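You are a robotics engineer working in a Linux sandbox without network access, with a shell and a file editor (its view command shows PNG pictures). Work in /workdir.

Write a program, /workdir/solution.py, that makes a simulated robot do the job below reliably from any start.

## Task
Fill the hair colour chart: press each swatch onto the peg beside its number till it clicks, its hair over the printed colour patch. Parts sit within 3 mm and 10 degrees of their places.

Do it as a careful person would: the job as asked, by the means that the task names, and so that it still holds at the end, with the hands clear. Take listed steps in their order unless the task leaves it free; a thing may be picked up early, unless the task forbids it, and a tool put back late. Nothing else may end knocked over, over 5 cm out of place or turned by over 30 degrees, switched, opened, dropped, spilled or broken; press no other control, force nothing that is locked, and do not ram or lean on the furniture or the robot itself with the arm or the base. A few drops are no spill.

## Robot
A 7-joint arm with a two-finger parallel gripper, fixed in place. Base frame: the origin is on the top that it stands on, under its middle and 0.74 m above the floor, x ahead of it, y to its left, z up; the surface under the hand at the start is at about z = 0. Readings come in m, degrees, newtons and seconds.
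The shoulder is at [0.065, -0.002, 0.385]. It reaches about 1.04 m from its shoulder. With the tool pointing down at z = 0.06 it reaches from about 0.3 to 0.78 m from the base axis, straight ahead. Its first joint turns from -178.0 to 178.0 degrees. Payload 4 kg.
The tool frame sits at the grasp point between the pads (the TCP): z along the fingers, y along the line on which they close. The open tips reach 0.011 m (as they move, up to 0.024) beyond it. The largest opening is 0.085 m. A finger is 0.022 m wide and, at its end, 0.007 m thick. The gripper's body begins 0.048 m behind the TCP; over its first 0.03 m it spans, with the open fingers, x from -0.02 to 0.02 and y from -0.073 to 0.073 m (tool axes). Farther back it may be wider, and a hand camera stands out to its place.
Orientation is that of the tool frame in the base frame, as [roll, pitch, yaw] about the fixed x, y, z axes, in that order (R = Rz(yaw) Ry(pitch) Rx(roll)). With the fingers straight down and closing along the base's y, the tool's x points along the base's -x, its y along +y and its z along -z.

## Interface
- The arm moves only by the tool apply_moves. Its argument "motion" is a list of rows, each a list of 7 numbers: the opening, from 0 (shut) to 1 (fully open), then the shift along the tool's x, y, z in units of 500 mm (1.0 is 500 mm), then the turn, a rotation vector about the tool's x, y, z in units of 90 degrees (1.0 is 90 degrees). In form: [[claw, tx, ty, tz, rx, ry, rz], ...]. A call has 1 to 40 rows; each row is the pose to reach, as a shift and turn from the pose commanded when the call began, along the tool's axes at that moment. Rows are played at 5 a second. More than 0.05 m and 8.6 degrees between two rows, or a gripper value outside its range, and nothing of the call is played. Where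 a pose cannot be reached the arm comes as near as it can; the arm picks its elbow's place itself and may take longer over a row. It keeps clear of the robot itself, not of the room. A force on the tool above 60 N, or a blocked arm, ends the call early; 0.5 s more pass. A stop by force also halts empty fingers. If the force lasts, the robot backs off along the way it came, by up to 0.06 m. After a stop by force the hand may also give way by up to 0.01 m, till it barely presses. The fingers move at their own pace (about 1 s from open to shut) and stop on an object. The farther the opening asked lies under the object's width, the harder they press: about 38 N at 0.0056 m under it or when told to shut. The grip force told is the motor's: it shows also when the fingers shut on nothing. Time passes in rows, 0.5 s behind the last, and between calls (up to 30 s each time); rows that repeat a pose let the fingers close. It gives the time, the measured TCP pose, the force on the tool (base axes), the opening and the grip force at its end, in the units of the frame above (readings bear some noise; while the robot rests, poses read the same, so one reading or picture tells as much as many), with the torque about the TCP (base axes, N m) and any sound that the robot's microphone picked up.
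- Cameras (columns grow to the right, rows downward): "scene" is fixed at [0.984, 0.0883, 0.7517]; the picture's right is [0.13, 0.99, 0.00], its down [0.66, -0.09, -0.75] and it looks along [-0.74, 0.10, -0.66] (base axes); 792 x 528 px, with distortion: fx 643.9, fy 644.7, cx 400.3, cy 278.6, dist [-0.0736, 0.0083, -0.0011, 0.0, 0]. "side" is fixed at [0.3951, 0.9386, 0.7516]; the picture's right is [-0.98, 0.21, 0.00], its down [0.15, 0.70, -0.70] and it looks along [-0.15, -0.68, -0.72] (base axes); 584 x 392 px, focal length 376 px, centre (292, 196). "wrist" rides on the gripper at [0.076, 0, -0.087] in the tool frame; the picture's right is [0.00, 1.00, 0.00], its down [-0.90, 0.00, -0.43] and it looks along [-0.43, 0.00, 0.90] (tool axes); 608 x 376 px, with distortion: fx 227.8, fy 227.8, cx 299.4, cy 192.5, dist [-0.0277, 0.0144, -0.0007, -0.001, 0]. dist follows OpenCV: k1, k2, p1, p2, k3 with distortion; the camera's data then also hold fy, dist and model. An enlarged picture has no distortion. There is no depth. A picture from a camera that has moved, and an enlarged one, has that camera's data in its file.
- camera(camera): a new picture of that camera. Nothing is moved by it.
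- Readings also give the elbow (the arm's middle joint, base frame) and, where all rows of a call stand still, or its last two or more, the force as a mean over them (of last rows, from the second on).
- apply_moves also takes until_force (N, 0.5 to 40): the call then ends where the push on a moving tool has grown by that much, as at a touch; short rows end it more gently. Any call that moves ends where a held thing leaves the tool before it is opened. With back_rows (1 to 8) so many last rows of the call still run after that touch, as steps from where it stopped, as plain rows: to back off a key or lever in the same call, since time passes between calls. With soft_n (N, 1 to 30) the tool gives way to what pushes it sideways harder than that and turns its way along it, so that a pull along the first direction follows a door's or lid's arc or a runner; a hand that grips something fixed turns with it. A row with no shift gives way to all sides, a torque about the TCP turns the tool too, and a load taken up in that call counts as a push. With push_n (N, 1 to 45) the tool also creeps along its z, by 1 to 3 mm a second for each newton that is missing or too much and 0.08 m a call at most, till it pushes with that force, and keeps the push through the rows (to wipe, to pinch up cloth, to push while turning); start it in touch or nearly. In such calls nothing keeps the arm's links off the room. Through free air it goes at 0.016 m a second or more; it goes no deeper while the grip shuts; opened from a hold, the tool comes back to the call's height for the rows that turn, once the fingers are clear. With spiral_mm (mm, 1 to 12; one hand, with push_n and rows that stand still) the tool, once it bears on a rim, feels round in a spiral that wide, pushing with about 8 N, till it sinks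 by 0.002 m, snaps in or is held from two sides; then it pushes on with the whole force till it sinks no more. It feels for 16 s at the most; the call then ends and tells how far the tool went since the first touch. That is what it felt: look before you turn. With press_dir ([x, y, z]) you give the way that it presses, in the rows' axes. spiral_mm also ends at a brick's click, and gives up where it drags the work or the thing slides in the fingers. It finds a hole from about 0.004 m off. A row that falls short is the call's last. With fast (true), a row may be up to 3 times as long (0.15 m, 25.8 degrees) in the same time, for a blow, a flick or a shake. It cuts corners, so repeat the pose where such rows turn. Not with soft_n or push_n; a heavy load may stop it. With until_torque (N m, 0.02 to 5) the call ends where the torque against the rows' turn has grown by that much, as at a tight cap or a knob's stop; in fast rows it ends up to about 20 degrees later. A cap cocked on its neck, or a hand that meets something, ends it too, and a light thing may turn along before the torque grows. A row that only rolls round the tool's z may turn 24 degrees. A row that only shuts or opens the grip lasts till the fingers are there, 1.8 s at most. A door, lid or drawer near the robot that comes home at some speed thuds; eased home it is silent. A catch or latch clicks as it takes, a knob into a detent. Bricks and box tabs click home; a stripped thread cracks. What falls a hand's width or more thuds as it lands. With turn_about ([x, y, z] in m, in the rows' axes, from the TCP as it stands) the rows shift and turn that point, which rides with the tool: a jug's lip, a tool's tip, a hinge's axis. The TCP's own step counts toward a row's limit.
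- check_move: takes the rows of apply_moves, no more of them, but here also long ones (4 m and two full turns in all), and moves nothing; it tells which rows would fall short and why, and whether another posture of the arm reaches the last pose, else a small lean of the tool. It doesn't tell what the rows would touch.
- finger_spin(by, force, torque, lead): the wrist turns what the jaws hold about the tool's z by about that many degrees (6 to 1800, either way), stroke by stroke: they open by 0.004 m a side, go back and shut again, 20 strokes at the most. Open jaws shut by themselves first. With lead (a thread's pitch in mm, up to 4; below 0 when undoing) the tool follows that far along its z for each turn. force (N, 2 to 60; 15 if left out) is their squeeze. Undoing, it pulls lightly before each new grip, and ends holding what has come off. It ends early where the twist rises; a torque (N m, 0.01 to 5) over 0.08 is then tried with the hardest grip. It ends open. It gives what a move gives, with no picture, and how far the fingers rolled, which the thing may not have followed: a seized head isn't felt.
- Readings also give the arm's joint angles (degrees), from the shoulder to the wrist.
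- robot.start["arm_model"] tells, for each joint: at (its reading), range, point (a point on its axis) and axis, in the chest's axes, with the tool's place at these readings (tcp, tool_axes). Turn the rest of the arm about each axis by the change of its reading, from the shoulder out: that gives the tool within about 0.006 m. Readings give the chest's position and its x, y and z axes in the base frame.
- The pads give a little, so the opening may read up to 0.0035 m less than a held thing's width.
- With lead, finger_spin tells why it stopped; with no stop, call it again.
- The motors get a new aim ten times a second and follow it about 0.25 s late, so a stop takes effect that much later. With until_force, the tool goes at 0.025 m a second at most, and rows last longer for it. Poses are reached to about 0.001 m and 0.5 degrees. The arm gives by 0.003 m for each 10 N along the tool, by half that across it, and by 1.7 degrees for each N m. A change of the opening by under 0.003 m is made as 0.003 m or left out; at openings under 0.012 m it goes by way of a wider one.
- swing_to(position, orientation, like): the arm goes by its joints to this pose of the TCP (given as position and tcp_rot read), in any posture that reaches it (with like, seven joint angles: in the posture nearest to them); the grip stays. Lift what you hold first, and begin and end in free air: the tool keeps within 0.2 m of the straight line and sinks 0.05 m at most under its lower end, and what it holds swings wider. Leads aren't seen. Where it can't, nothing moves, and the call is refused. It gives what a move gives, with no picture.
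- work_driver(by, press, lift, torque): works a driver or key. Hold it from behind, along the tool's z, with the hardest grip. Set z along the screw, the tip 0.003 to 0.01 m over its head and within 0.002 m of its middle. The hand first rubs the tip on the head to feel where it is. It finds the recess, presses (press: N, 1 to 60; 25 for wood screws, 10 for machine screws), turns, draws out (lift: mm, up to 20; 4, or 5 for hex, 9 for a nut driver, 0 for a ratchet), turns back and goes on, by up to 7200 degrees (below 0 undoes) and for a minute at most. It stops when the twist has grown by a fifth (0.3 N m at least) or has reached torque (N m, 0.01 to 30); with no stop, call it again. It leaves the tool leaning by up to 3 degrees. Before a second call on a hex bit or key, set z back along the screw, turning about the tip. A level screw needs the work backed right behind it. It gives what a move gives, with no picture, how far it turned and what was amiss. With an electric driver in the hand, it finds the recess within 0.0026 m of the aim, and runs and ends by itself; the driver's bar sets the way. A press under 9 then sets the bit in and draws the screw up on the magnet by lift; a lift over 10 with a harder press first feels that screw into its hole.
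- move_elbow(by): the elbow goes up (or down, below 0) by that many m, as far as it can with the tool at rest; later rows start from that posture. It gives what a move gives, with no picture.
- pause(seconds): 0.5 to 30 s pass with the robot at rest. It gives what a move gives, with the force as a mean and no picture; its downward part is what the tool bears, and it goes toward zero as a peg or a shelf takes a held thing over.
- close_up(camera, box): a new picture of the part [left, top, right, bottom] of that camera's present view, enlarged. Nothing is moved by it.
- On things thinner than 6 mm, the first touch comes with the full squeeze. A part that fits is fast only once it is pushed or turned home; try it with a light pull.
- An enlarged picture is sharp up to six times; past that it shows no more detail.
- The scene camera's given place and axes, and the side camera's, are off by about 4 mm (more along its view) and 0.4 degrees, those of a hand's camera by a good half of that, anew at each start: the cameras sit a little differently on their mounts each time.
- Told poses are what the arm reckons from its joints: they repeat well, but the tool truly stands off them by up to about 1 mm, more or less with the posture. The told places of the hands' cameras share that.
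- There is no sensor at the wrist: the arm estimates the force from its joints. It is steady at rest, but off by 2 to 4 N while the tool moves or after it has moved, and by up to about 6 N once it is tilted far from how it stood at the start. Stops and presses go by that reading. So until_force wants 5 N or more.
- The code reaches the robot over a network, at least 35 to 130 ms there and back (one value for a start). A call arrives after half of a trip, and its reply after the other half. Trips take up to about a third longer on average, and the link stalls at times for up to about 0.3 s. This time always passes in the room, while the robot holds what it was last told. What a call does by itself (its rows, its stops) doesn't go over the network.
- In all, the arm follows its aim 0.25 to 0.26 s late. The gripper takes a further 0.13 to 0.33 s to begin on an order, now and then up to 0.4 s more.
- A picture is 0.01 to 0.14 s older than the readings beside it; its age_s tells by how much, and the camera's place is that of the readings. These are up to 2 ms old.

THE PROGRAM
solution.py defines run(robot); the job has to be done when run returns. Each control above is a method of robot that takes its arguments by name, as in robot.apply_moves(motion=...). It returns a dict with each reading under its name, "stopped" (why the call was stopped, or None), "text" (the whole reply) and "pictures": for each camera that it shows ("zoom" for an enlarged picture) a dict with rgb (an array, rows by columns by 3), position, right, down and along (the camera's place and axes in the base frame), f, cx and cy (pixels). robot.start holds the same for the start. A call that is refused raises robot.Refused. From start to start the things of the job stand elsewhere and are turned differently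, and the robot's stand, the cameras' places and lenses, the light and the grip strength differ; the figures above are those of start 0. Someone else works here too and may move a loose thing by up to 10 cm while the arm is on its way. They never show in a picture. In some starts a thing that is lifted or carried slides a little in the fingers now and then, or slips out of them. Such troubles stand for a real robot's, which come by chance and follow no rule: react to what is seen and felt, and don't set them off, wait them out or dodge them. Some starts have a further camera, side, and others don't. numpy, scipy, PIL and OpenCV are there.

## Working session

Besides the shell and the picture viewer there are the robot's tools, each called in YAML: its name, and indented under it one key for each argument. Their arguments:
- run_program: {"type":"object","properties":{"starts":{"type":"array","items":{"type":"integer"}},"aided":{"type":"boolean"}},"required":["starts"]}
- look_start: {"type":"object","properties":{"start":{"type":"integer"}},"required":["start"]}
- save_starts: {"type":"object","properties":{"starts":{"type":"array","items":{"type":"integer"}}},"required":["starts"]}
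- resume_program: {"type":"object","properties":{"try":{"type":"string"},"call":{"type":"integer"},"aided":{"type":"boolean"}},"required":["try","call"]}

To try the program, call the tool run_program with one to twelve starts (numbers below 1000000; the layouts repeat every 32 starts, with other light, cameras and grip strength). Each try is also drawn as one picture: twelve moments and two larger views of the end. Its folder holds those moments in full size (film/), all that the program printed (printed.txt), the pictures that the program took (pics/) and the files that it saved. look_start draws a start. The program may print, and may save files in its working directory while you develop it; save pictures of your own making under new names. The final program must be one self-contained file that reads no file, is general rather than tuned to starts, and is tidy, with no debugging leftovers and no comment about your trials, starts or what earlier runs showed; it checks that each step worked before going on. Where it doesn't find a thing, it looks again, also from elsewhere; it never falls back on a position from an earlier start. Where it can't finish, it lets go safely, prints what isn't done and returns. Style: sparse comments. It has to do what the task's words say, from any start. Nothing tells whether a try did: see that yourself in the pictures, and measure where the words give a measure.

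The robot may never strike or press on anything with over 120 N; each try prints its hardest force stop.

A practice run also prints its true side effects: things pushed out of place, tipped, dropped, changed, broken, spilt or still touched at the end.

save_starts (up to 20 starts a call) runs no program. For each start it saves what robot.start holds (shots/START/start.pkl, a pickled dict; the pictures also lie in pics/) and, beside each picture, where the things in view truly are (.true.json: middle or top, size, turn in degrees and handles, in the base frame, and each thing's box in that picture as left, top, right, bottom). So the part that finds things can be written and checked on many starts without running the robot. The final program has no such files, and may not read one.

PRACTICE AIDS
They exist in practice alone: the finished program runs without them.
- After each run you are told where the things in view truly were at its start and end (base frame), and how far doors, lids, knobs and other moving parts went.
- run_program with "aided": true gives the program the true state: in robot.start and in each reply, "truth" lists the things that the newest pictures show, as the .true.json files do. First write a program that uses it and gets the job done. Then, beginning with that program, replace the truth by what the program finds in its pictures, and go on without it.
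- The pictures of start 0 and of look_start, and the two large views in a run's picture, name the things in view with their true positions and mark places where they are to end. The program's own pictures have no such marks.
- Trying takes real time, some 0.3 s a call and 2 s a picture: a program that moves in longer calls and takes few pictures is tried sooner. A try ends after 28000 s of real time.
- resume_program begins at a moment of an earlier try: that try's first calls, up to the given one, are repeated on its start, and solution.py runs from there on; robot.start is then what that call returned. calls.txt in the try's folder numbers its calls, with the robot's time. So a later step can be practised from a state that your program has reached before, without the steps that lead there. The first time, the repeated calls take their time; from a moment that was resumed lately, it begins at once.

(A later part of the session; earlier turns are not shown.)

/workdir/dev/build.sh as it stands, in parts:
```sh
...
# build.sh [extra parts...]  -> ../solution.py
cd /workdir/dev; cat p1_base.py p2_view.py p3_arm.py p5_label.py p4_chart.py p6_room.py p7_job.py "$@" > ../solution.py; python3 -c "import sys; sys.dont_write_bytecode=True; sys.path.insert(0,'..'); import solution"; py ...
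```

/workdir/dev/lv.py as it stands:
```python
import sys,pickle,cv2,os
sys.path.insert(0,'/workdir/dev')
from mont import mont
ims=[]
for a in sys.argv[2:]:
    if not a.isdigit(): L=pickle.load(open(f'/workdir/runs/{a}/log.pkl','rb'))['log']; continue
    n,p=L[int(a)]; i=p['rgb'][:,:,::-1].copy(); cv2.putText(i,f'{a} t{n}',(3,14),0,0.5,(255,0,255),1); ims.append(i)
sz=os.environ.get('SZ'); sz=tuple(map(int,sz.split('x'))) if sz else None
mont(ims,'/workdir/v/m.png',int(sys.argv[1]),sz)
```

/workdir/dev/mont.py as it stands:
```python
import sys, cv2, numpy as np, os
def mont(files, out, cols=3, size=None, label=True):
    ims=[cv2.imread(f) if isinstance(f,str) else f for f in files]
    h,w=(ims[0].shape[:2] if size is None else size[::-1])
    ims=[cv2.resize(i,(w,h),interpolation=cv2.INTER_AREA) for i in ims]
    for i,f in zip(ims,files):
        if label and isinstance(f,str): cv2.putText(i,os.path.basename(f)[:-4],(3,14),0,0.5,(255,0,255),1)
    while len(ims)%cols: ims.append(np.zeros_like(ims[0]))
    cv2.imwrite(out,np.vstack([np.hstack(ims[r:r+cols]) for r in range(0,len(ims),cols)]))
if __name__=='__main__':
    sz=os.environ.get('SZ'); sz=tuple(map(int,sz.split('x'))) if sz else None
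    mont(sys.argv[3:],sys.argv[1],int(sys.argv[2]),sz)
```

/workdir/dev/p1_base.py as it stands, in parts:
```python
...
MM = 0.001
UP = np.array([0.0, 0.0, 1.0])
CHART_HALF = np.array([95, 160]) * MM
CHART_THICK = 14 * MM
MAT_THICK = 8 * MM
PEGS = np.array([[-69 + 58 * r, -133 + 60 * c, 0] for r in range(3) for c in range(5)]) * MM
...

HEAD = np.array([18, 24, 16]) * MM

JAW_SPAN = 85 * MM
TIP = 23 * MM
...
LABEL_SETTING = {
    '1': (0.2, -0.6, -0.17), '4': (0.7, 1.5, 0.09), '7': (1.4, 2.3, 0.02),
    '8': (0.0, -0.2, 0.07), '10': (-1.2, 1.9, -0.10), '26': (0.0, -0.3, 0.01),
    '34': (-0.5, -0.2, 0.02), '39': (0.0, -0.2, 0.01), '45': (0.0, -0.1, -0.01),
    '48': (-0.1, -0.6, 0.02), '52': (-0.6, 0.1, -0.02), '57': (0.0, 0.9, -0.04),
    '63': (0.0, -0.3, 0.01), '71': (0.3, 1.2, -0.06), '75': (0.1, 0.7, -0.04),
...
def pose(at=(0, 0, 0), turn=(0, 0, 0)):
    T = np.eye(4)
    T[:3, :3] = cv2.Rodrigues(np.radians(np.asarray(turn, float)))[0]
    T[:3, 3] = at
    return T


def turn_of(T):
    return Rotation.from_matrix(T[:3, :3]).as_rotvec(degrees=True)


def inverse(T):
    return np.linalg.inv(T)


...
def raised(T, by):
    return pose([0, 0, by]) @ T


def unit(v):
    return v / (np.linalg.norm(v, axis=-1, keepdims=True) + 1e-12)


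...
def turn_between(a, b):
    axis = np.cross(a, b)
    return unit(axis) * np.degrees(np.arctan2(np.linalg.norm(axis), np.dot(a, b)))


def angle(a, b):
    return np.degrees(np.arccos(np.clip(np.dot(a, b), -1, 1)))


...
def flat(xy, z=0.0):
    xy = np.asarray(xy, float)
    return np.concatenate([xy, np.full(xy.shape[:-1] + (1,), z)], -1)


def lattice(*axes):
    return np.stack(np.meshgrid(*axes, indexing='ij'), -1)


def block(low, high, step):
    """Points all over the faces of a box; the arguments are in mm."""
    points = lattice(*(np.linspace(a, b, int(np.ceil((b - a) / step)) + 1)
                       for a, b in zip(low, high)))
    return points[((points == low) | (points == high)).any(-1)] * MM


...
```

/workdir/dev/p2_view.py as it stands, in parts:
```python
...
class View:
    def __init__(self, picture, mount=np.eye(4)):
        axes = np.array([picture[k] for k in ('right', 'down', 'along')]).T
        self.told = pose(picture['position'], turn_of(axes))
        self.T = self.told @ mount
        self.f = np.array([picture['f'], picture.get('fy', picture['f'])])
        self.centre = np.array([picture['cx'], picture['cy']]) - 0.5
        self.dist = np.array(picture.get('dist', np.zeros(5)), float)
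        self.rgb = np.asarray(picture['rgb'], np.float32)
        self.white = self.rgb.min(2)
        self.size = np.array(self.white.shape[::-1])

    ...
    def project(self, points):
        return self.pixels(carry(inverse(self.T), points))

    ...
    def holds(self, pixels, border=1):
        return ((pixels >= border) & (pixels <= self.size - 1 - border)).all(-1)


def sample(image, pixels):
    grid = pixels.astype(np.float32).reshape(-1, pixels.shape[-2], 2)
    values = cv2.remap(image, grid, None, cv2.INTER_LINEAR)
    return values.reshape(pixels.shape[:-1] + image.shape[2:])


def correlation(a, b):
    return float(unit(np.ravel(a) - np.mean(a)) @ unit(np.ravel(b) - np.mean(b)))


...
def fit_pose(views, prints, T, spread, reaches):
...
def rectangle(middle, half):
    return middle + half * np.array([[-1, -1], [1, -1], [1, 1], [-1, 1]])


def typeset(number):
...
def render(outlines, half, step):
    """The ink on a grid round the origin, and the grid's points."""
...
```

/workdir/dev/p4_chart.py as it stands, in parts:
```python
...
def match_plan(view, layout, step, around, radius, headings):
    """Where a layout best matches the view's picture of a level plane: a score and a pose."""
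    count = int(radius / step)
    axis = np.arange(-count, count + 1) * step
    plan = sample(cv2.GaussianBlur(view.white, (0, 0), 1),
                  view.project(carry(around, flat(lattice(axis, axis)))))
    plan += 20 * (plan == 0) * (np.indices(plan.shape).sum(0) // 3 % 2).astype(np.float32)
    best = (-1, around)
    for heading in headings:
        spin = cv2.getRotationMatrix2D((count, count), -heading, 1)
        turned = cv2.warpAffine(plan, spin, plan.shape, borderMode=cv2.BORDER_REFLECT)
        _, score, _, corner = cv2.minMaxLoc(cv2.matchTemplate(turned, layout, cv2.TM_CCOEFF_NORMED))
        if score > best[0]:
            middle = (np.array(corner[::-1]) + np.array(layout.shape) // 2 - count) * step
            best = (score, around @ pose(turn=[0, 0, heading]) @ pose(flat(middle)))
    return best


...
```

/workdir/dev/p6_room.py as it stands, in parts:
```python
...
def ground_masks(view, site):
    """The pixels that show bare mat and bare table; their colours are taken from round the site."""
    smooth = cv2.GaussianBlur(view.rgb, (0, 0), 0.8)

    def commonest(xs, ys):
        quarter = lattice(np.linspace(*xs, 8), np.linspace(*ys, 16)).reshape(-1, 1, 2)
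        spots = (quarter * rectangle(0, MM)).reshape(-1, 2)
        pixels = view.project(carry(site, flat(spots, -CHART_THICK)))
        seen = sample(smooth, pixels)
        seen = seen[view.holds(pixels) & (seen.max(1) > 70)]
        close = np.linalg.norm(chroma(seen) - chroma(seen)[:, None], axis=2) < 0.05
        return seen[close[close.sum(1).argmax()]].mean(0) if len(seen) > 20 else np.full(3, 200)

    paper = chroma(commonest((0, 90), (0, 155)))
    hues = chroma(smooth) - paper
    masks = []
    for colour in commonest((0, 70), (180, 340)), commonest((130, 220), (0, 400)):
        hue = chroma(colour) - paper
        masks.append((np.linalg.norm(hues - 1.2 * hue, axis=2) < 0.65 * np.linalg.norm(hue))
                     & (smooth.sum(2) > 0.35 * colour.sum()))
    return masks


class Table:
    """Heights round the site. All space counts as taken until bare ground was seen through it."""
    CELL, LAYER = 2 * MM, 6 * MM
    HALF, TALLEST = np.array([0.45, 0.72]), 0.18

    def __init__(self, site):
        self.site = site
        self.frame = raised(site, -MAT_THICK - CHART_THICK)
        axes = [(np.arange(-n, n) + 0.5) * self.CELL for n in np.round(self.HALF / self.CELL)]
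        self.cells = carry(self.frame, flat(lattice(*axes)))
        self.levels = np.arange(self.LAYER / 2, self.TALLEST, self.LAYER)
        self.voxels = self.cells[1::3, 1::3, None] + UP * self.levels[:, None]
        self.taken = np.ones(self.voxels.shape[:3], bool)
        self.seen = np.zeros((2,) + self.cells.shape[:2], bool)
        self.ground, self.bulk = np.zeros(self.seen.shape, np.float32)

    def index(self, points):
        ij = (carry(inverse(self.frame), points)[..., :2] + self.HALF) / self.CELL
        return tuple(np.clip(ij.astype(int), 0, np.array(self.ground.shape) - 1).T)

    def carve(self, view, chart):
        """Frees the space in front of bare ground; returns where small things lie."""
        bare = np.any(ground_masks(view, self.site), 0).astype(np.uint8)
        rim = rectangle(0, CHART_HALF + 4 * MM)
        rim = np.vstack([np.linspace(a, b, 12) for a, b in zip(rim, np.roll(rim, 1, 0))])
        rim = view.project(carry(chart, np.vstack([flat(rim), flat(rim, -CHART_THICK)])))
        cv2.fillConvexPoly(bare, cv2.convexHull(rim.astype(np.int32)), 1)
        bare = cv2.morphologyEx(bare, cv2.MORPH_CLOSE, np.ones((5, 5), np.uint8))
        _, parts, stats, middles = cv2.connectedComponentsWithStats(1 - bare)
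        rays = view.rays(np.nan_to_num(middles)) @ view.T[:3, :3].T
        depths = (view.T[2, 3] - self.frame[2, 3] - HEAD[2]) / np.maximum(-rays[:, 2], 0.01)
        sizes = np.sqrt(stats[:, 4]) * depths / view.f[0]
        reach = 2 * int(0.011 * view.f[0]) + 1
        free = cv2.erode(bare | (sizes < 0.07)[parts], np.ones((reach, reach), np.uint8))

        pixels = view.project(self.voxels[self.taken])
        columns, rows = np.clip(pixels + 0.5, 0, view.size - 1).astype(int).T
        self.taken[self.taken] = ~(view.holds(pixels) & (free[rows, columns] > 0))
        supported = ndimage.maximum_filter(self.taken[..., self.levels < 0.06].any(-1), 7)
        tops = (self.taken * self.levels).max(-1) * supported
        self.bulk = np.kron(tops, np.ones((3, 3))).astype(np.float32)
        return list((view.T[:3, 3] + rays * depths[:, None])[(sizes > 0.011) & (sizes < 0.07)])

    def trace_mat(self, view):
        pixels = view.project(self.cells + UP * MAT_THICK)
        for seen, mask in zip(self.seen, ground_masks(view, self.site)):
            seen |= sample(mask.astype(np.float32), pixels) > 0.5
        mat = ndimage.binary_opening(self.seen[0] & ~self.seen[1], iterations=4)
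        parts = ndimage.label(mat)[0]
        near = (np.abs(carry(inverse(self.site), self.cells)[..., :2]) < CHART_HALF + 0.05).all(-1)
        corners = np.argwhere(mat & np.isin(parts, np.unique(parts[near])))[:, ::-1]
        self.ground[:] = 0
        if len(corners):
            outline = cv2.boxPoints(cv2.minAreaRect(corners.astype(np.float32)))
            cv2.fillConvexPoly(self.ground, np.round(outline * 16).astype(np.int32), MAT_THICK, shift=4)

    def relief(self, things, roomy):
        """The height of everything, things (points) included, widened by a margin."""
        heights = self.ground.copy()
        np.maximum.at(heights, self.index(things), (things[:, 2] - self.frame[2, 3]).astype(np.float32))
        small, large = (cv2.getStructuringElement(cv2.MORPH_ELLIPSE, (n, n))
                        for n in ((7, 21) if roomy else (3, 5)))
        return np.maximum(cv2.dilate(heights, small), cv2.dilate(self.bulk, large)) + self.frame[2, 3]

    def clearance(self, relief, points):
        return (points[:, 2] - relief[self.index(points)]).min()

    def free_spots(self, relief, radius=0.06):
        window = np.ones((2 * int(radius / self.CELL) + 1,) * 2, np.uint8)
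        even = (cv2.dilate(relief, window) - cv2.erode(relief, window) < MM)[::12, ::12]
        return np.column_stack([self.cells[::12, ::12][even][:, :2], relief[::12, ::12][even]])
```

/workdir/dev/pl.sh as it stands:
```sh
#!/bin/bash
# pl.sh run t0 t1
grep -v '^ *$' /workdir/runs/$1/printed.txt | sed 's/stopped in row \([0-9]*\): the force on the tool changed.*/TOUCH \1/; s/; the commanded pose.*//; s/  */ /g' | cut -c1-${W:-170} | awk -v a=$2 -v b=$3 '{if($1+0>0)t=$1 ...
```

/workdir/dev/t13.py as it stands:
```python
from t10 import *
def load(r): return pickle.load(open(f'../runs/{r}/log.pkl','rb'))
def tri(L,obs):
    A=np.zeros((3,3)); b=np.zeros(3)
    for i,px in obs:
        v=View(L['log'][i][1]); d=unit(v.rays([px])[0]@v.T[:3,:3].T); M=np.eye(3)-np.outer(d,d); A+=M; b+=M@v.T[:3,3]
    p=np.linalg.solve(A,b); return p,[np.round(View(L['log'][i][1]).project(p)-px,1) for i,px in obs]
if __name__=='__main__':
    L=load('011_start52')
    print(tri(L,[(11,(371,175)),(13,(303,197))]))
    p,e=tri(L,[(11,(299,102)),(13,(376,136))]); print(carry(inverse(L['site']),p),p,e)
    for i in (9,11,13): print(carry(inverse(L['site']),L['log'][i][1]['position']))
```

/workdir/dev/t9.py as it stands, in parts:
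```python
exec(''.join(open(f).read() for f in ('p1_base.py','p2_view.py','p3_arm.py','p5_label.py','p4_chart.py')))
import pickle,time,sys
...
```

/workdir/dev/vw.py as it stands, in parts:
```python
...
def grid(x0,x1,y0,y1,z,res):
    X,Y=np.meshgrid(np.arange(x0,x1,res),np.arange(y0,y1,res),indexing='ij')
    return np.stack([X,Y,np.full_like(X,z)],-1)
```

View /workdir/v/m.png

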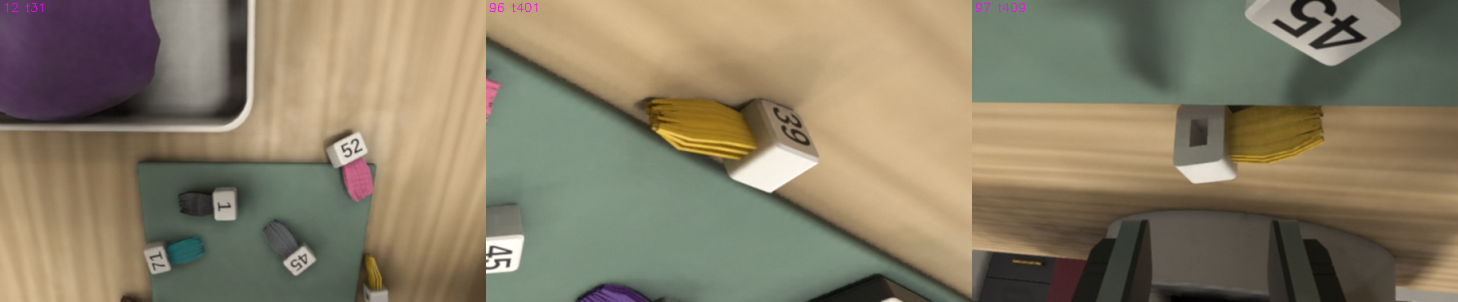

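```bash
cd /workdir; grep -h SUMMARY runs/011_start4/printed.txt | cut -c1-700; grep -n -B6 -A2 -h -E 'above 60|60 N|over 60|force on the tool (was|is|reached)' runs/011_start4/printed.txt | sed 's/  */ /g' | cut -c1-200 | head -20; echo; W=200 dev/pl.sh 011_start4 570 590; echo; W=200 dev/pl.sh 011_start57 262 278
```

```text
SUMMARY t 773.1 snaps 15 peak 44 left [] ['1 laid', '1 laid', '1@106: the jaws missed it', '1@121: the jaws missed it', '45@336: the jaws missed it', '45 laid', '48@395: it is no longer where it was', '1@585: its label does not show in the hand', '1 laid', '1 laid', '1 laid', '1 laid', '1 laid', '1 laid', '1 laid', '1@721: no grasp suits its peg']
255- 324.6 pick 45
256- 328.1 look -> #70
257- 328.1 observe -> h0.055 45 [ 210.2 -112.7 9.8] tilt4.0 yaw89.2; 52 [ 137. -142.7 6.7] tilt22.3 yaw-65.2
258- 328.1 look -> #71
259- 328.1 observe -> h0.022 45 [ 210.1 -112.7 9.6] tilt3.9 yaw89.2
260- 328.1 take 45 (1, 0, 0, 16) cost 37 hold [ 0. 0. 33.] joints [ 15. 50. 49. 140. -60. 30. -6.]
261: 332.2 move [ 216.8 -111.2 46.9] [2.4, -0.4, 4.7] 0.0 stopped in row 1: the force on the tool passed its limit at 60 N (the readings are from after the stop); the commanded pose is now the measure
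262- 333.8 grip -> 0.0 F[2.4, -0.4, 4.7]
263- 335.4 grip -> 0.038 F[0.9, 0.0, -0.5]

#115  570.4 observe -> h0.055 1 [461.8 -72. 1.2] tilt1.2 yaw7.5
#116  570.4 observe -> h0.022 1 [463.2 -71.6 2.5] tilt1.2 yaw7.5
#117  574.1 observe -> h0.055 1 [457.6 -73.5 -2.7] tilt2.3 yaw7.4
#118  574.1 observe -> h0.022 1 [463. -71.8 1.7] tilt0.4 yaw7.6
 574.1 take 1 (1, 24, 180, -8) cost 40 hold [ 5.7 0. 30.6] joints [14. 58. 24. 87. -9. 59. 18.]
 579.8 grip -> 0.0249 F[1.5, 0.5, 0.9]
 579.8 insert 1
#119  583.1 track -> True [245.4 210.2 22.7] tilt0.1 yaw0.0 legible 1
#120  583.1 measure_hold 1 -> [ 5. 2.8 30.4] z [-22.9 -8.2] y 3.7 w 0.0249
#121  584.7 track -> True [245.4 210.6 22.7] tilt0.1 yaw0.0 legible 2
#122 Swatch 1: its label does not show in the hand
 584.7 recover 
 585.9 grip -> 0.0249 F[1.2, -0.8, -0.4]
 585.9 set_down 1

 262.2 take 39 (1, -32, 0, 0) cost 29 hold [-7.7 0. 27.9] joints [ 26. 40. 12. 138. -26. 18. 27.]
 266.9 grip -> 0.0241 F[-0.8, -1.9, 1.1]
 266.9 insert 39
#60  274.2 track -> True [346. 310.2 21.1] tilt0.1 yaw-0.1 legible 7
#61 Swatch 39: its label does not show in the hand
 274.2 recover 
 275.3 grip -> 0.0241 F[-3.3, -1.1, 3.1]
 275.3 set_down 39
```

```bash
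cd /workdir; SZ=400x248 python3 dev/lv.py 4 011_start4 27 70 120 122 011_start57 59 61 011_start4 29 115; W=180 dev/pl.sh 011_start4 586 640 | grep -v -e track -e grip -e feel | head -30; grep -n -B3 -A3 ' 332' runs/011_start4/calls.txt | cut -c1-200
```

```text
 594.0 set_down 1 -> [420.4 210.1 2.2] tilt0.3 yaw-0.0
 594.0 fit_swatch 1
 594.0 pick 1
#123  596.3 observe -> h0.055 1 [418.8 209.9 1.5] tilt3.9 yaw-0.0
#124  596.3 observe -> h0.022 1 [419.9 209.9 2.2] tilt3.3 yaw0.0
#125  603.4 observe -> h0.055 1 [419.2 211.6 3.3] tilt8.1 yaw0.1
#126  603.4 observe -> h0.022 1 [421.9 209.3 2. ] tilt5.4 yaw0.1
 603.4 take 1 (1, 24, 0, 0) cost 20 hold [ 8.5 0. 27.2] joints [ 6. 65. -31. 78. 18. 68. 143.]
 609.1 insert 1
#128  612.2 measure_hold 1 -> [ 7.5 0.1 27.4] z [-13.9 0.1] y 0.5 w 0.0241
 612.2 set_down 1
 620.5 set_down 1 -> [420.4 210.8 3. ] tilt0.2 yaw-0.0
 620.5 elbow [ 16. 55. -15. 97. 9. 42. 147.] [0.4273, 0.2109, 0.0601] 622.0
 622.0 pick 1
#129  624.2 observe -> h0.055 1 [421.3 212. 2.4] tilt4.9 yaw0.3
#130  624.2 observe -> h0.022 1 [424.3 210.2 1.8] tilt8.4 yaw0.3
 624.2 take 1 (1, 24, 0, 0) cost 20 hold [ 8.5 0. 27.2] joints [ 13. 60. -17. 82. 5. 62. 152.]
 629.9 insert 1
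#132  633.0 measure_hold 1 -> [ 6.6 0.1 27.7] z [-11.5 0.2] y 1.0 w 0.0244
 633.0 set_down 1
257-257 328.2 s close_up
258-258 328.5 s close_up
259-259 328.9 s check_move
260:260 332.2 s apply_moves
261-261 333.8 s apply_moves
262-262 335.4 s apply_moves
263-263 336.5 s apply_moves
```

View /workdir/v/m.png

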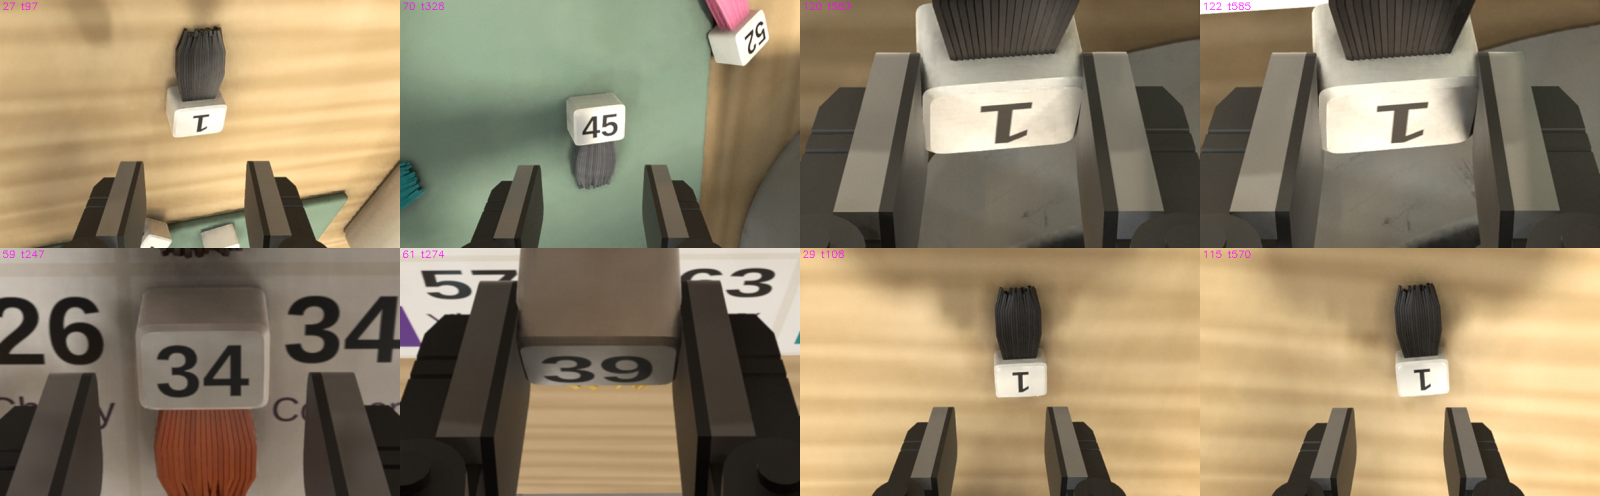

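```bash
cd /workdir/dev; mkdir -p old; cp p?_*.py z_trace.py old/
ls ../runs/011_start52/pics | head -14; cat ../runs/011_start52/pics/000_scene.json | head -c 600
python3 - <<'E'
import re
s=open('p6_room.py').read()
a=s.index('class Table:')
s=s[:a]+'''class Table:
    """The space round the site. It counts as taken until bare ground was seen through it."""
    CELL, VOXEL = 2 * MM, 6 * MM
    HALF, TALLEST = np.array([0.45, 0.72]), 0.18

    def __init__(self, site):
        self.site = site
        self.frame = raised(site, -MAT_THICK - CHART_THICK)
        axes = [(np.arange(-n, n) + 0.5) * self.CELL for n in np.round(self.HALF / self.CELL)]
        self.cells = carry(self.frame, flat(lattice(*axes)))
        self.levels = np.arange(self.VOXEL / 2, self.TALLEST, self.VOXEL)
        self.voxels = self.cells[1::3, 1::3, None] + UP * self.levels[:, None]
        self.taken = np.ones(self.voxels.shape[:3], bool)
        self.seen = np.zeros((2,) + self.cells.shape[:2], bool)
        self.ground = np.zeros(self.cells.shape[:2], np.float32)
        self.distances = None

    def local(self, points):
        return carry(inverse(self.frame), points) + flat(self.HALF)

    def index(self, points):
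        ij = (self.local(points)[..., :2] / self.CELL).astype(int)
        return tuple(np.clip(ij, 0, np.array(self.ground.shape) - 1).T)

    def carve(self, view, known):
        """Frees the space in front of bare ground and known things; returns where small things lie."""
        bare = np.any(ground_masks(view, self.site), 0).astype(np.uint8)
        for points in known:
            pixels = view.project(points)
            pixels = pixels[view.holds(pixels, -20)]
            if len(pixels):
                outline = cv2.convexHull(np.round(pixels).astype(np.int32))
                cv2.polylines(cv2.fillConvexPoly(bare, outline, 1), [outline], True, 1, 3)
        bare = cv2.morphologyEx(bare, cv2.MORPH_CLOSE, np.ones((5, 5), np.uint8))
        _, parts, stats, middles = cv2.connectedComponentsWithStats(1 - bare)
        rays = view.rays(np.nan_to_num(middles)) @ view.T[:3, :3].T
        depths = (view.T[2, 3] - self.frame[2, 3] - HEAD[2]) / np.maximum(-rays[:, 2], 0.01)
        sizes = np.sqrt(stats[:, 4]) * depths / view.f[0]
        reach = 2 * int(0.008 * view.f[0]) + 1
        free = cv2.erode(bare | (sizes < 0.07)[parts], np.ones((reach, reach), np.uint8))

        pixels = view.project(self.voxels[self.taken])
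        columns, rows = np.clip(pixels + 0.5, 0, view.size - 1).astype(int).T
        self.taken[self.taken] = ~(view.holds(pixels) & (free[rows, columns] > 0))
        self.distances = None
        return list((view.T[:3, 3] + rays * depths[:, None])[(sizes > 0.011) & (sizes < 0.07)])

    def room(self, points):
        """How far each point is from anything bulky; below zero inside it."""
        if self.distances is None:
            supported = ndimage.maximum_filter(self.taken[..., self.levels < 0.09].any(-1), 5)
            bulk = self.taken & supported[..., None]
            self.distances = (ndimage.distance_transform_edt(~bulk) - 0.5) * self.VOXEL
        local = self.local(points)
        beside = ndimage.map_coordinates(self.distances, local.T / self.VOXEL - 0.5, order=1, mode='nearest')
        return np.maximum(beside, local[:, 2] - self.TALLEST)

    def trace_mat(self, view):
        pixels = view.project(self.cells + UP * MAT_THICK)
        for seen, mask in zip(self.seen, ground_masks(view, self.site)):
            seen |= sample(mask.astype(np.float32), pixels) > 0.5
        mat = ndimage.binary_opening(self.seen[0] & ~self.seen[1], iterations=4)
        parts = ndimage.label(mat)[0]
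        near = (np.abs(carry(inverse(self.site), self.cells)[..., :2]) < CHART_HALF + 0.05).all(-1)
        corners = np.argwhere(mat & np.isin(parts, np.unique(parts[near])))[:, ::-1]
        self.ground[:] = 0
        if len(corners):
            outline = cv2.boxPoints(cv2.minAreaRect(corners.astype(np.float32)))
            cv2.fillConvexPoly(self.ground, np.round(outline * 16).astype(np.int32), MAT_THICK, shift=4)

    def relief(self, things, margin):
        """The height of the ground with these things on it, widened by a margin."""
        heights, points = self.ground.copy(), np.vstack(things)
        np.maximum.at(heights, self.index(points), self.local(points)[:, 2].astype(np.float32))
        disc = cv2.getStructuringElement(cv2.MORPH_ELLIPSE, (2 * round(margin / self.CELL) + 1,) * 2)
        return cv2.dilate(heights, disc) + self.frame[2, 3]

    def clearance(self, relief, points):
        return (points[:, 2] - relief[self.index(points)]).min()

    def clear(self, relief, body, poses, above, beside):
        """Whether the body stays this far above the relief and beside bulky things."""
        return all(self.clearance(relief, points) > above and self.room(points).min() > beside
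                   for points in (carry(T, body) for T in poses))

    def free_spots(self, relief, radius=0.06):
        window = np.ones((2 * int(radius / self.CELL) + 1,) * 2, np.uint8)
        even = (cv2.dilate(relief, window) - cv2.erode(relief, window) < MM)[::12, ::12]
        spots = np.column_stack([self.cells[::12, ::12][even][:, :2], relief[::12, ::12][even]])
        return spots[self.room(spots) > radius]


'''
open('p6_room.py','w').write(s)
E
```

```text
000_scene.json
000_scene.png
000_side.json
000_side.png
000_wrist.json
000_wrist.png
001_scene.json
001_scene.png
002_side.json
002_side.png
003_wrist.json
003_wrist.png
007_zoom.json
007_zoom.png
{"position": [0.7721, 0.7955, 0.6835], "right": [-0.843, 0.538, 0.0], "down": [0.3327, 0.5214, -0.7858], "along": [-0.4227, -0.6624, -0.6185], "f": 557.3, "cx": 400.3, "cy": 278.6, "fy": 557.9, "dist": [-0.0736, 0.0083, -0.0011, 0.0, 0], "model": "radial", "age_s": 0.023}
```

```bash
cd /workdir/dev; cat > p5_label.py <<'E'
# ---------------------------------------------------------------- the swatches

def signature(ink, blob):
    """A blob's middle and stretch, and the spectrum of the ink on rings once that is undone."""
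    values, vectors = np.linalg.eigh(np.cov(blob.T))
    stretch = vectors * np.sqrt(np.maximum(values, 1e-6)) @ vectors.T
    turns = np.radians(np.arange(0, 360, 3))
    rings = np.linspace(0.3, 2.3, 11)[:, None, None] * np.stack([np.cos(turns), np.sin(turns)], -1)
    seen = sample(ink, (blob.mean(0) + rings @ stretch)[..., ::-1])
    seen = (seen - seen.mean()) * np.sqrt(rings[:, :1, 0])
    return blob.mean(0), stretch, np.fft.rfft(seen / (np.linalg.norm(seen) + 1e-9))


def tint(colour, paper):
    return np.log(colour / np.maximum(paper, 1) + 0.05)


class Face(Print):
    """The dark marks on one face of a head; stroke is a little more than their width."""

    def __init__(self, outlines, on_head, stroke):
        super().__init__(outlines, 0.5 * MM)
        step = 0.3 * MM
        self.on_head, self.stroke = on_head, stroke
        self.window = np.ones((round(stroke / step) | 1,) * 2, np.uint8)
        ink, self.grid = render(outlines, HEAD[:2] / 2 - 1.8 * MM, step)
        self.ink = cv2.GaussianBlur(ink, (0, 0), 1.2)
        middle, stretch, self.spectrum = signature(self.ink, np.argwhere(ink > 0.5))
        self.middle, self.stretch = self.grid[0, 0] + flat(middle * step), stretch * step

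    def poses(self, view, middle, affine):
        """The two poses, mirrored about the line of sight, that give this shape in the view."""
        spots = middle + np.vstack([[0, 0], affine.T * MM])
        rays = unit(view.rays(spots[:, ::-1]))
        slopes = (rays[1:] - rays[0]) / MM
        sides, sizes, _ = np.linalg.svd(slopes)
        sink = np.sqrt(1 - (sizes[1] / sizes[0]) ** 2) * sides[:, 1]
        for sign in (1, -1):
            x, y = slopes / sizes[0] + sign * np.outer(sink, rays[0])
            turn = turn_of(np.column_stack([x, y, np.cross(x, y)]))
            yield view.T @ pose(rays[0] / sizes[0], turn) @ pose(-self.middle)

    def likeness(self, view, T):
        seen = sample(view.white, view.project(carry(T, self.grid)))
        seen = cv2.GaussianBlur(seen, (0, 0), 0.8)
        paper = cv2.morphologyEx(seen, cv2.MORPH_CLOSE, self.window)
        return correlation(-seen / (paper + 5), self.ink)

    def fit(self, view, T, turns):
        """The likeness and the swatch's pose, once the face is fitted to the view from T on."""
        T, _ = fit_pose([view], [self], T, [6 * MM] * 3 + turns, np.array([1.4, 1.1, 1.1]) * MM)
        return self.likeness(view, T), T @ inverse(self.on_head)


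class Swatch:
    """A swatch's number, the colour of its hair, its peg and where it is now."""
    ON_HEAD = pose(UP * HEAD[2])
    SOCKET = Face([rectangle(0, SOCKET_HALF)], pose(turn=[180, 0, 0]), 8 * MM)
    HAIR = np.array([[x, y, 12 - x / 6] for x in (19, 24, 29, 34) for y in (-5, 0, 5)]) * MM
    SHAPE = np.vstack([block((-9, -12, 0), (9, 12, 16), 2), block((9, -10, 4), (28, 10, 14), 2),
                       block((28, -8, 3), (40, 8, 9), 2)])

    def __init__(self, number, colour, peg):
        taller, wider, shift = LABEL_SETTING.get(number, (0, 0, 0))
        self.label = Face([o * [1 + taller / 100, 1 + wider / 100] + [0, shift * MM]
                           for o in typeset(number)], self.ON_HEAD, 5.2 * MM)
        self.number, self.colour, self.peg = number, colour, peg
        self.T = self.last_seen = None
        self.seated, self.grain, self.facings, self.tries = False, np.inf, [UP], Counter()

    def colour_miss(self, view, T, face):
        """How far the picture is from coloured hair and a white head, with the swatch at T."""
        paper = sample(view.rgb, view.project(carry(T @ face.on_head, face.grid[::3, ::3])))
        paper = np.percentile(paper, 75, (0, 1))
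        far_side = carry(face.on_head, flat(rectangle(0, HEAD[:2] / 2 - 2 * MM), 2 * MM - HEAD[2]))
        miss = 0
        for points, colour, shade in (self.HAIR, self.colour, 0.3), (far_side, 0, 0):
            pixels = view.project(carry(T, points))
            off = tint(sample(view.soft, pixels), paper) - colour
            off = 1.7 * off.std(1) + shade * np.abs(off.mean(1))
            miss += np.where(view.holds(pixels), off, 0.1 + shade).mean()
        return miss

    def put(self, T, grain=np.inf, facings=None):
        self.T, self.last_seen = T, carry(T, UP * HEAD[2] / 2)
        self.grain, self.facings = grain, facings or [T[:3, 2]]


class Sighting:
    """A face of a swatch in one view, with the poses that fit it and their merits."""

    def __init__(self, swatch, face, view, fits):
        self.swatch, self.face, self.view = swatch, face, view
        self.likeness, T = max(fits, key=lambda f: f[0])
        self.options = [(score - 0.08 * swatch.colour_miss(view, T, face), T) for score, T in fits]
        self.merit = max(merit for merit, _ in self.options)
        self.at = (T @ face.on_head)[:3, 3]
        self.sight = unit(self.at - view.T[:3, 3])
        self.grain = np.linalg.norm(self.at - view.T[:3, 3]) / view.f[0]

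    def covers(self, pixel):
        return np.linalg.norm(self.view.project(self.at) - pixel) * self.grain < 10 * MM

    def likeliest(self, facings):
        """The best pose; it faces as expected unless the picture speaks against that."""
        def doubt(choice):
            (merit, T), facing = choice
            return angle(T[:3, 2], facing) + 0.3 * angle(np.abs(T[2, :3]).max(), 1) - 500 * merit

        (_, T), facing = min(itertools.product(self.options, facings), key=doubt)
        expected = turned(T @ self.face.on_head, turn_between(T[:3, 2], facing))
        likeness, expected = self.face.fit(self.view, expected, [0.01, 0.01, 5])
        return expected if likeness > self.likeness - 0.002 else T


def ink_blobs(view, level, stroke):
    """The picture's ink, and the blobs and pairs of blobs that have the size of a number."""
    def per_mm(pixels):
        sinking = np.maximum(-(view.rays(pixels) @ view.T[2, :3]), 0.05)
        return view.f[0] * MM * sinking / (view.T[2, 3] - level)

    scale = per_mm(view.size / 2)[0]
    kernel = np.ones((2 * int(stroke / MM / 2 * scale + 1) + 1,) * 2, np.uint8)
    smooth = cv2.GaussianBlur(view.rgb.mean(2), (0, 0), max(0.4, 0.15 * scale))
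    ink = 1 - (smooth + 8) / (cv2.morphologyEx(smooth, cv2.MORPH_CLOSE, kernel) + 8)
    found = []
    for share in (0.5, 0.3):
        mask = ink > np.maximum(share * cv2.dilate(ink, kernel), 0.13)
        _, parts, stats, middles = cv2.connectedComponentsWithStats(mask.astype(np.uint8))
        middles = np.nan_to_num(middles)
        scales = per_mm(middles)
        areas, lengths = stats[:, 4] / scales ** 2, stats[:, 2:4].max(1) / scales
        blobs = {}
        for k in np.flatnonzero((areas > 6) & (areas < 170) & (lengths < 30) & (stats[:, 4] > 12)):
            left, top, width, height = stats[k, :4]
            blobs[k] = np.argwhere(parts[top:top + height, left:left + width] == k) + [top, left]
        found += [np.vstack([blobs[a], blobs[b]]) for a, b in itertools.combinations(blobs, 2)
                  if np.hypot(*(middles[a] - middles[b])) < 12.5 * scales[a]] + list(blobs.values())
    return cv2.GaussianBlur(ink, (0, 0), 0.25 * scale), found


def read_faces(view, wanted, level, heights):
    """Sightings of the wanted swatches' faces, near the height level and within heights."""
    swatches, faces = list(wanted), list(wanted.values())
    ink, blobs = ink_blobs(view, level, faces[0].stroke)
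    spectra = np.conj([face.spectrum for face in faces])
    eye = view.T[:3, 3]
    found = []
    for blob in blobs:
        if any(s.likeness > 0.97 and s.covers(blob.mean(0)[::-1]) for s in found):
            continue
        middle, stretch, spectrum = signature(ink, blob)
        match = np.fft.irfft((spectra * spectrum).sum(1))
        peaks = ((match == ndimage.maximum_filter1d(match, 15, mode='wrap'))
                 & (match > max(0.62, match.max() - 0.12)))
        fits = defaultdict(list)
        peaks = sorted(np.argwhere(peaks), key=lambda p: -match[tuple(p)])
        for k, turn in peaks[:4 * faces.count(faces[0])]:
            face = faces[k]
            affine = stretch @ pose(turn=[0, 0, 3 * turn])[:2, :2] @ inverse(face.stretch)
            for T in face.poses(view, middle, affine):
                factor = (eye[2] - np.clip(T[2, 3], *heights)) / max(eye[2] - T[2, 3], MM)
                T[:3, 3] = eye + factor * (T[:3, 3] - eye)
                if abs(factor - 1) < 0.15 and face.likeness(view, T) > 0.6:
                    likeness, T = face.fit(view, T, [15] * 3)
                    if likeness > 0.84 and heights[0] - 8 * MM < (T @ face.on_head)[2, 3] < heights[1] + 8 * MM:
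                        fits[k].append((likeness, T))
        found += [Sighting(swatches[k], faces[k], view, fits[k]) for k in fits]
    return found


def distinct(sightings):
    best = []
    for s in sorted(sightings, key=lambda s: -s.merit):
        if s.merit > 0.83 and all(s.swatch is not o.swatch and not o.covers(s.view.project(s.at))
                                  for o in best):
            best.append(s)
    return best


E
python3 - <<'E'
s=open('p1_base.py').read()
s=s.replace("import re\n","import re\nfrom collections import Counter, defaultdict\nfrom functools import cached_property\n")
s=s.replace("HEAD = np.array([18, 24, 16]) * MM\n","HEAD = np.array([18, 24, 16]) * MM\nSOCKET_HALF = np.array([3.2, 5.2]) * MM\n")
s=s.replace('''def unit(v):''','''def turned(T, turn):
    """The pose turned on the spot, about an axis given in the base frame."""
    return pose(T[:3, 3], turn) @ pose(-T[:3, 3]) @ T


def unit(v):''')
open('p1_base.py','w').write(s)
s=open('p2_view.py').read()
s=s.replace("        self.white = self.rgb.min(2)\n","        self.white, self.soft = self.rgb.min(2), cv2.GaussianBlur(self.rgb, (0, 0), 0.8)\n")
open('p2_view.py','w').write(s)
s=open('p6_room.py').read()
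s=s.replace("    smooth = cv2.GaussianBlur(view.rgb, (0, 0), 0.8)\n\n","").replace("smooth","view.soft")
open('p6_room.py','w').write(s)
s=open('p4_chart.py').read()
s=s.replace("turned = cv2.warp","spun = cv2.warp").replace("matchTemplate(turned","matchTemplate(spun")
open('p4_chart.py','w').write(s)
E
cat > t14.py <<'E'
from t13 import *
def D(T): return f"{np.round(carry(T,[0,0,.008])*1000,1)} z{np.round(T[:3,2],2)} x{np.round(T[:3,0],2)}"
def sws(L): return [Swatch(n,c,p) for (n,c),p in zip(L['colours'].items(),PEGS)]
if __name__=='__main__':
  for r,n,idx in (('011_start43','63',[94,105,106]+list(range(119,131))),('011_start19','39',[96,97,209,210,230,231,261,282])):
    L=load(r); S=sws(L); me=[s for s in S if s.number==n][0]
    for i in idx:
        v=View(L['log'][i][1])
        f=read_faces(v,{s:s.label for s in S},0.02,(0.008,0.055))+read_faces(v,{me:me.SOCKET},0.02,(0.008,0.055))
        for s in distinct(f):
            if s.swatch is me:
                o=sorted(s.options,key=lambda o:-o[0])
                print(i,'S' if s.face is me.SOCKET else 'L',f"{s.likeness:.3f}",np.round([m for m,_ in o][:4],3),D(o[0][1]))
E
python3 t14.py
```

```text
94 S 0.985 [0.952 0.931 0.906 0.896] [401.4 500.8   0.4] z[-0.27 -0.09 -0.96] x[ 0.95  0.13 -0.28]
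105 S 0.945 [0.909 0.905 0.854 0.849] [364.3 428.6  40.2] z[-0.03 -0.92 -0.39] x[-0.94 -0.11  0.33]
106 S 0.994 [0.97  0.969 0.917 0.916] [398.6 508.8  12.6] z[-0.13  0.12 -0.98] x[ 0.98  0.13 -0.11]
119 S 0.991 [0.901 0.896 0.885 0.864] [412.6 502.9   8.3] z[-0.34 -0.05 -0.94] x[-0.94 -0.07  0.35]
120 S 0.994 [0.945 0.921 0.909 0.905] [402.3 515.8  12.2] z[-0.31 -0.02 -0.95] x[ 0.94  0.14 -0.31]
121 S 0.996 [0.955 0.921 0.906 0.904] [395.7 512.4  14.2] z[-0.31 -0.03 -0.95] x[ 0.94  0.13 -0.31]
122 S 0.996 [0.929 0.928 0.907 0.902] [391.9 511.4  10.3] z[-0.32 -0.01 -0.95] x[ 0.94  0.14 -0.32]
123 S 0.994 [0.965 0.951 0.911 0.91 ] [397.3 507.1  16.3] z[-0.3  -0.02 -0.95] x[ 0.94  0.14 -0.3 ]
124 S 0.994 [0.937 0.913 0.904 0.891] [412.5 494.5   3.1] z[-0.31 -0.05 -0.95] x[ 0.94  0.11 -0.32]
125 S 0.994 [0.955 0.911 0.91  0.908] [399.  514.5  13.7] z[-0.31 -0.03 -0.95] x[ 0.94  0.14 -0.31]
126 S 0.993 [0.923 0.906 0.894 0.876] [407.8 517.8  10.5] z[-0.32 -0.01 -0.95] x[ 0.93  0.18 -0.32]
127 S 0.992 [0.902 0.895 0.885 0.865] [413.9 503.7   8.5] z[-0.34 -0.05 -0.94] x[-0.94 -0.07  0.34]
128 S 0.990 [0.959 0.91  0.907 0.906] [401.1 499.1  10.5] z[-0.31 -0.03 -0.95] x[ 0.94  0.14 -0.31]
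129 S 0.988 [0.966 0.961 0.912 0.91 ] [395.4 506.   13.9] z[-0.29 -0.06 -0.96] x[ 0.94  0.15 -0.29]
130 S 0.996 [0.936 0.922 0.906 0.905] [395.6 509.1  16.8] z[-0.31 -0.03 -0.95] x[ 0.94  0.14 -0.31]
96 L 0.971 [0.921 0.856] [227.7 -18.4  11.4] z[-0.99 -0.16  0.01] x[ 0.16 -0.98 -0.09]
97 S 0.954 [0.905 0.895 0.851 0.847] [221.  -15.3   9. ] z[-0.99 -0.1  -0.03] x[ 0.1  -0.99 -0.09]
209 L 0.957 [0.898 0.847] [227.6 -16.   11.3] z[-0.99 -0.17  0.01] x[ 0.16 -0.98 -0.09]
210 S 0.935 [0.901 0.881 0.84  0.839] [223.3 -17.2  11. ] z[-0.98 -0.13  0.13] x[ 0.12 -0.98 -0.13]
231 S 0.961 [0.925 0.905 0.862 0.861] [223.4 -17.6   9.9] z[-0.99 -0.16  0.  ] x[ 0.16 -0.98 -0.1 ]
261 S 0.919 [0.863 0.827 0.815 0.804] [225.1 -12.9   7.3] z[-0.99 -0.13  0.02] x[ 0.13 -0.98 -0.14]
282 S 0.944 [0.911 0.889 0.848 0.846] [223.1 -17.3   9.9] z[-0.99 -0.13  0.01] x[ 0.13 -0.99 -0.1 ]
```

```bash
cd /workdir/dev; python3 - <<'E'
s=open('p5_label.py').read()
a=s.index("        far_side = carry"); b=s.index("    def put(")
s=s[:a]+'''
        def misses(points, colour, shade, shown=True):
            pixels = view.project(carry(T, points))
            off = tint(sample(view.soft, pixels), paper) - colour
            off = 1.7 * off.std(1) + shade * np.abs(off.mean(1))
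            return np.where(view.holds(pixels) & shown, off, 0.1 + shade).mean()

        to_eye = unit(carry(inverse(T), view.T[:3, 3])) * np.linspace(0, 0.05, 20)[:, None, None]
        hidden = (np.abs(self.HAIR + to_eye - self.MIDDLE) < HEAD / 2).all(2).any(0)
        far_side = carry(face.on_head, flat(rectangle(0, HEAD[:2] / 2 - 2 * MM), 2 * MM - HEAD[2]))
        return misses(self.HAIR, self.colour, 0.3, ~hidden) + misses(far_side, 0, 0)

'''+s[b:]
s=s.replace("    ON_HEAD = pose(UP * HEAD[2])\n","    ON_HEAD, MIDDLE = pose(UP * HEAD), UP * HEAD / 2\n").replace("carry(T, UP * HEAD[2] / 2)","carry(T, self.MIDDLE)")
s=s.replace("return angle(T[:3, 2], facing) + 0.3 * angle(np.abs(T[2, :3]).max(), 1) - 500 * merit","askew = np.degrees(np.arccos(min(1, np.abs(T[2, :3]).max())))\n            return angle(T[:3, 2], facing) + 0.4 * askew - 1200 * merit")
open('p5_label.py','w').write(s)
E
cat > t15.py <<'E'
from t14 import *
L=load('011_start43'); S=sws(L); me=[s for s in S if s.number=='63'][0]
V=[View(L['log'][i][1]) for i in [106]+list(range(119,131))]
for h in ((3.1,5.05),(3.0,5.0),(3.1,5.0),(3.05,5.05),(3.1,5.1)):
    F=Face([rectangle(0,np.array(h)*MM)],pose(turn=[180,0,0]),8*MM); P=[]
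    for v in V:
        s=distinct(read_faces(v,{me:F},0.02,(0.008,0.055)))[0]; T=s.likeliest([-UP]); P.append([*carry(T,me.MIDDLE)*1000,*T[:3,2]*57])
    print(h,np.mean(P,0),np.std(P,0))
E
python3 t15.py
```

```text
(3.1, 5.05) [399.55  507.687  17.356 -16.269  -1.762 -54.383] [1.262 2.454 2.487 4.737 0.815 0.778]
(3.0, 5.0) [400.199 506.377  22.452 -16.566  -1.67  -54.279] [3.468 4.179 4.011 4.821 1.288 0.817]
(3.1, 5.0) [399.879 507.391  17.22  -16.25   -1.885 -54.367] [1.969 2.965 3.15  4.798 1.384 0.807]
(3.05, 5.05) [399.588 507.661  17.611 -16.425  -1.708 -54.336] [1.234 2.317 2.586 4.771 0.742 0.791]
(3.1, 5.1) [401.044 507.443  14.587 -16.525  -1.859 -54.294] [3.886 4.417 3.107 4.805 0.933 0.807]
```

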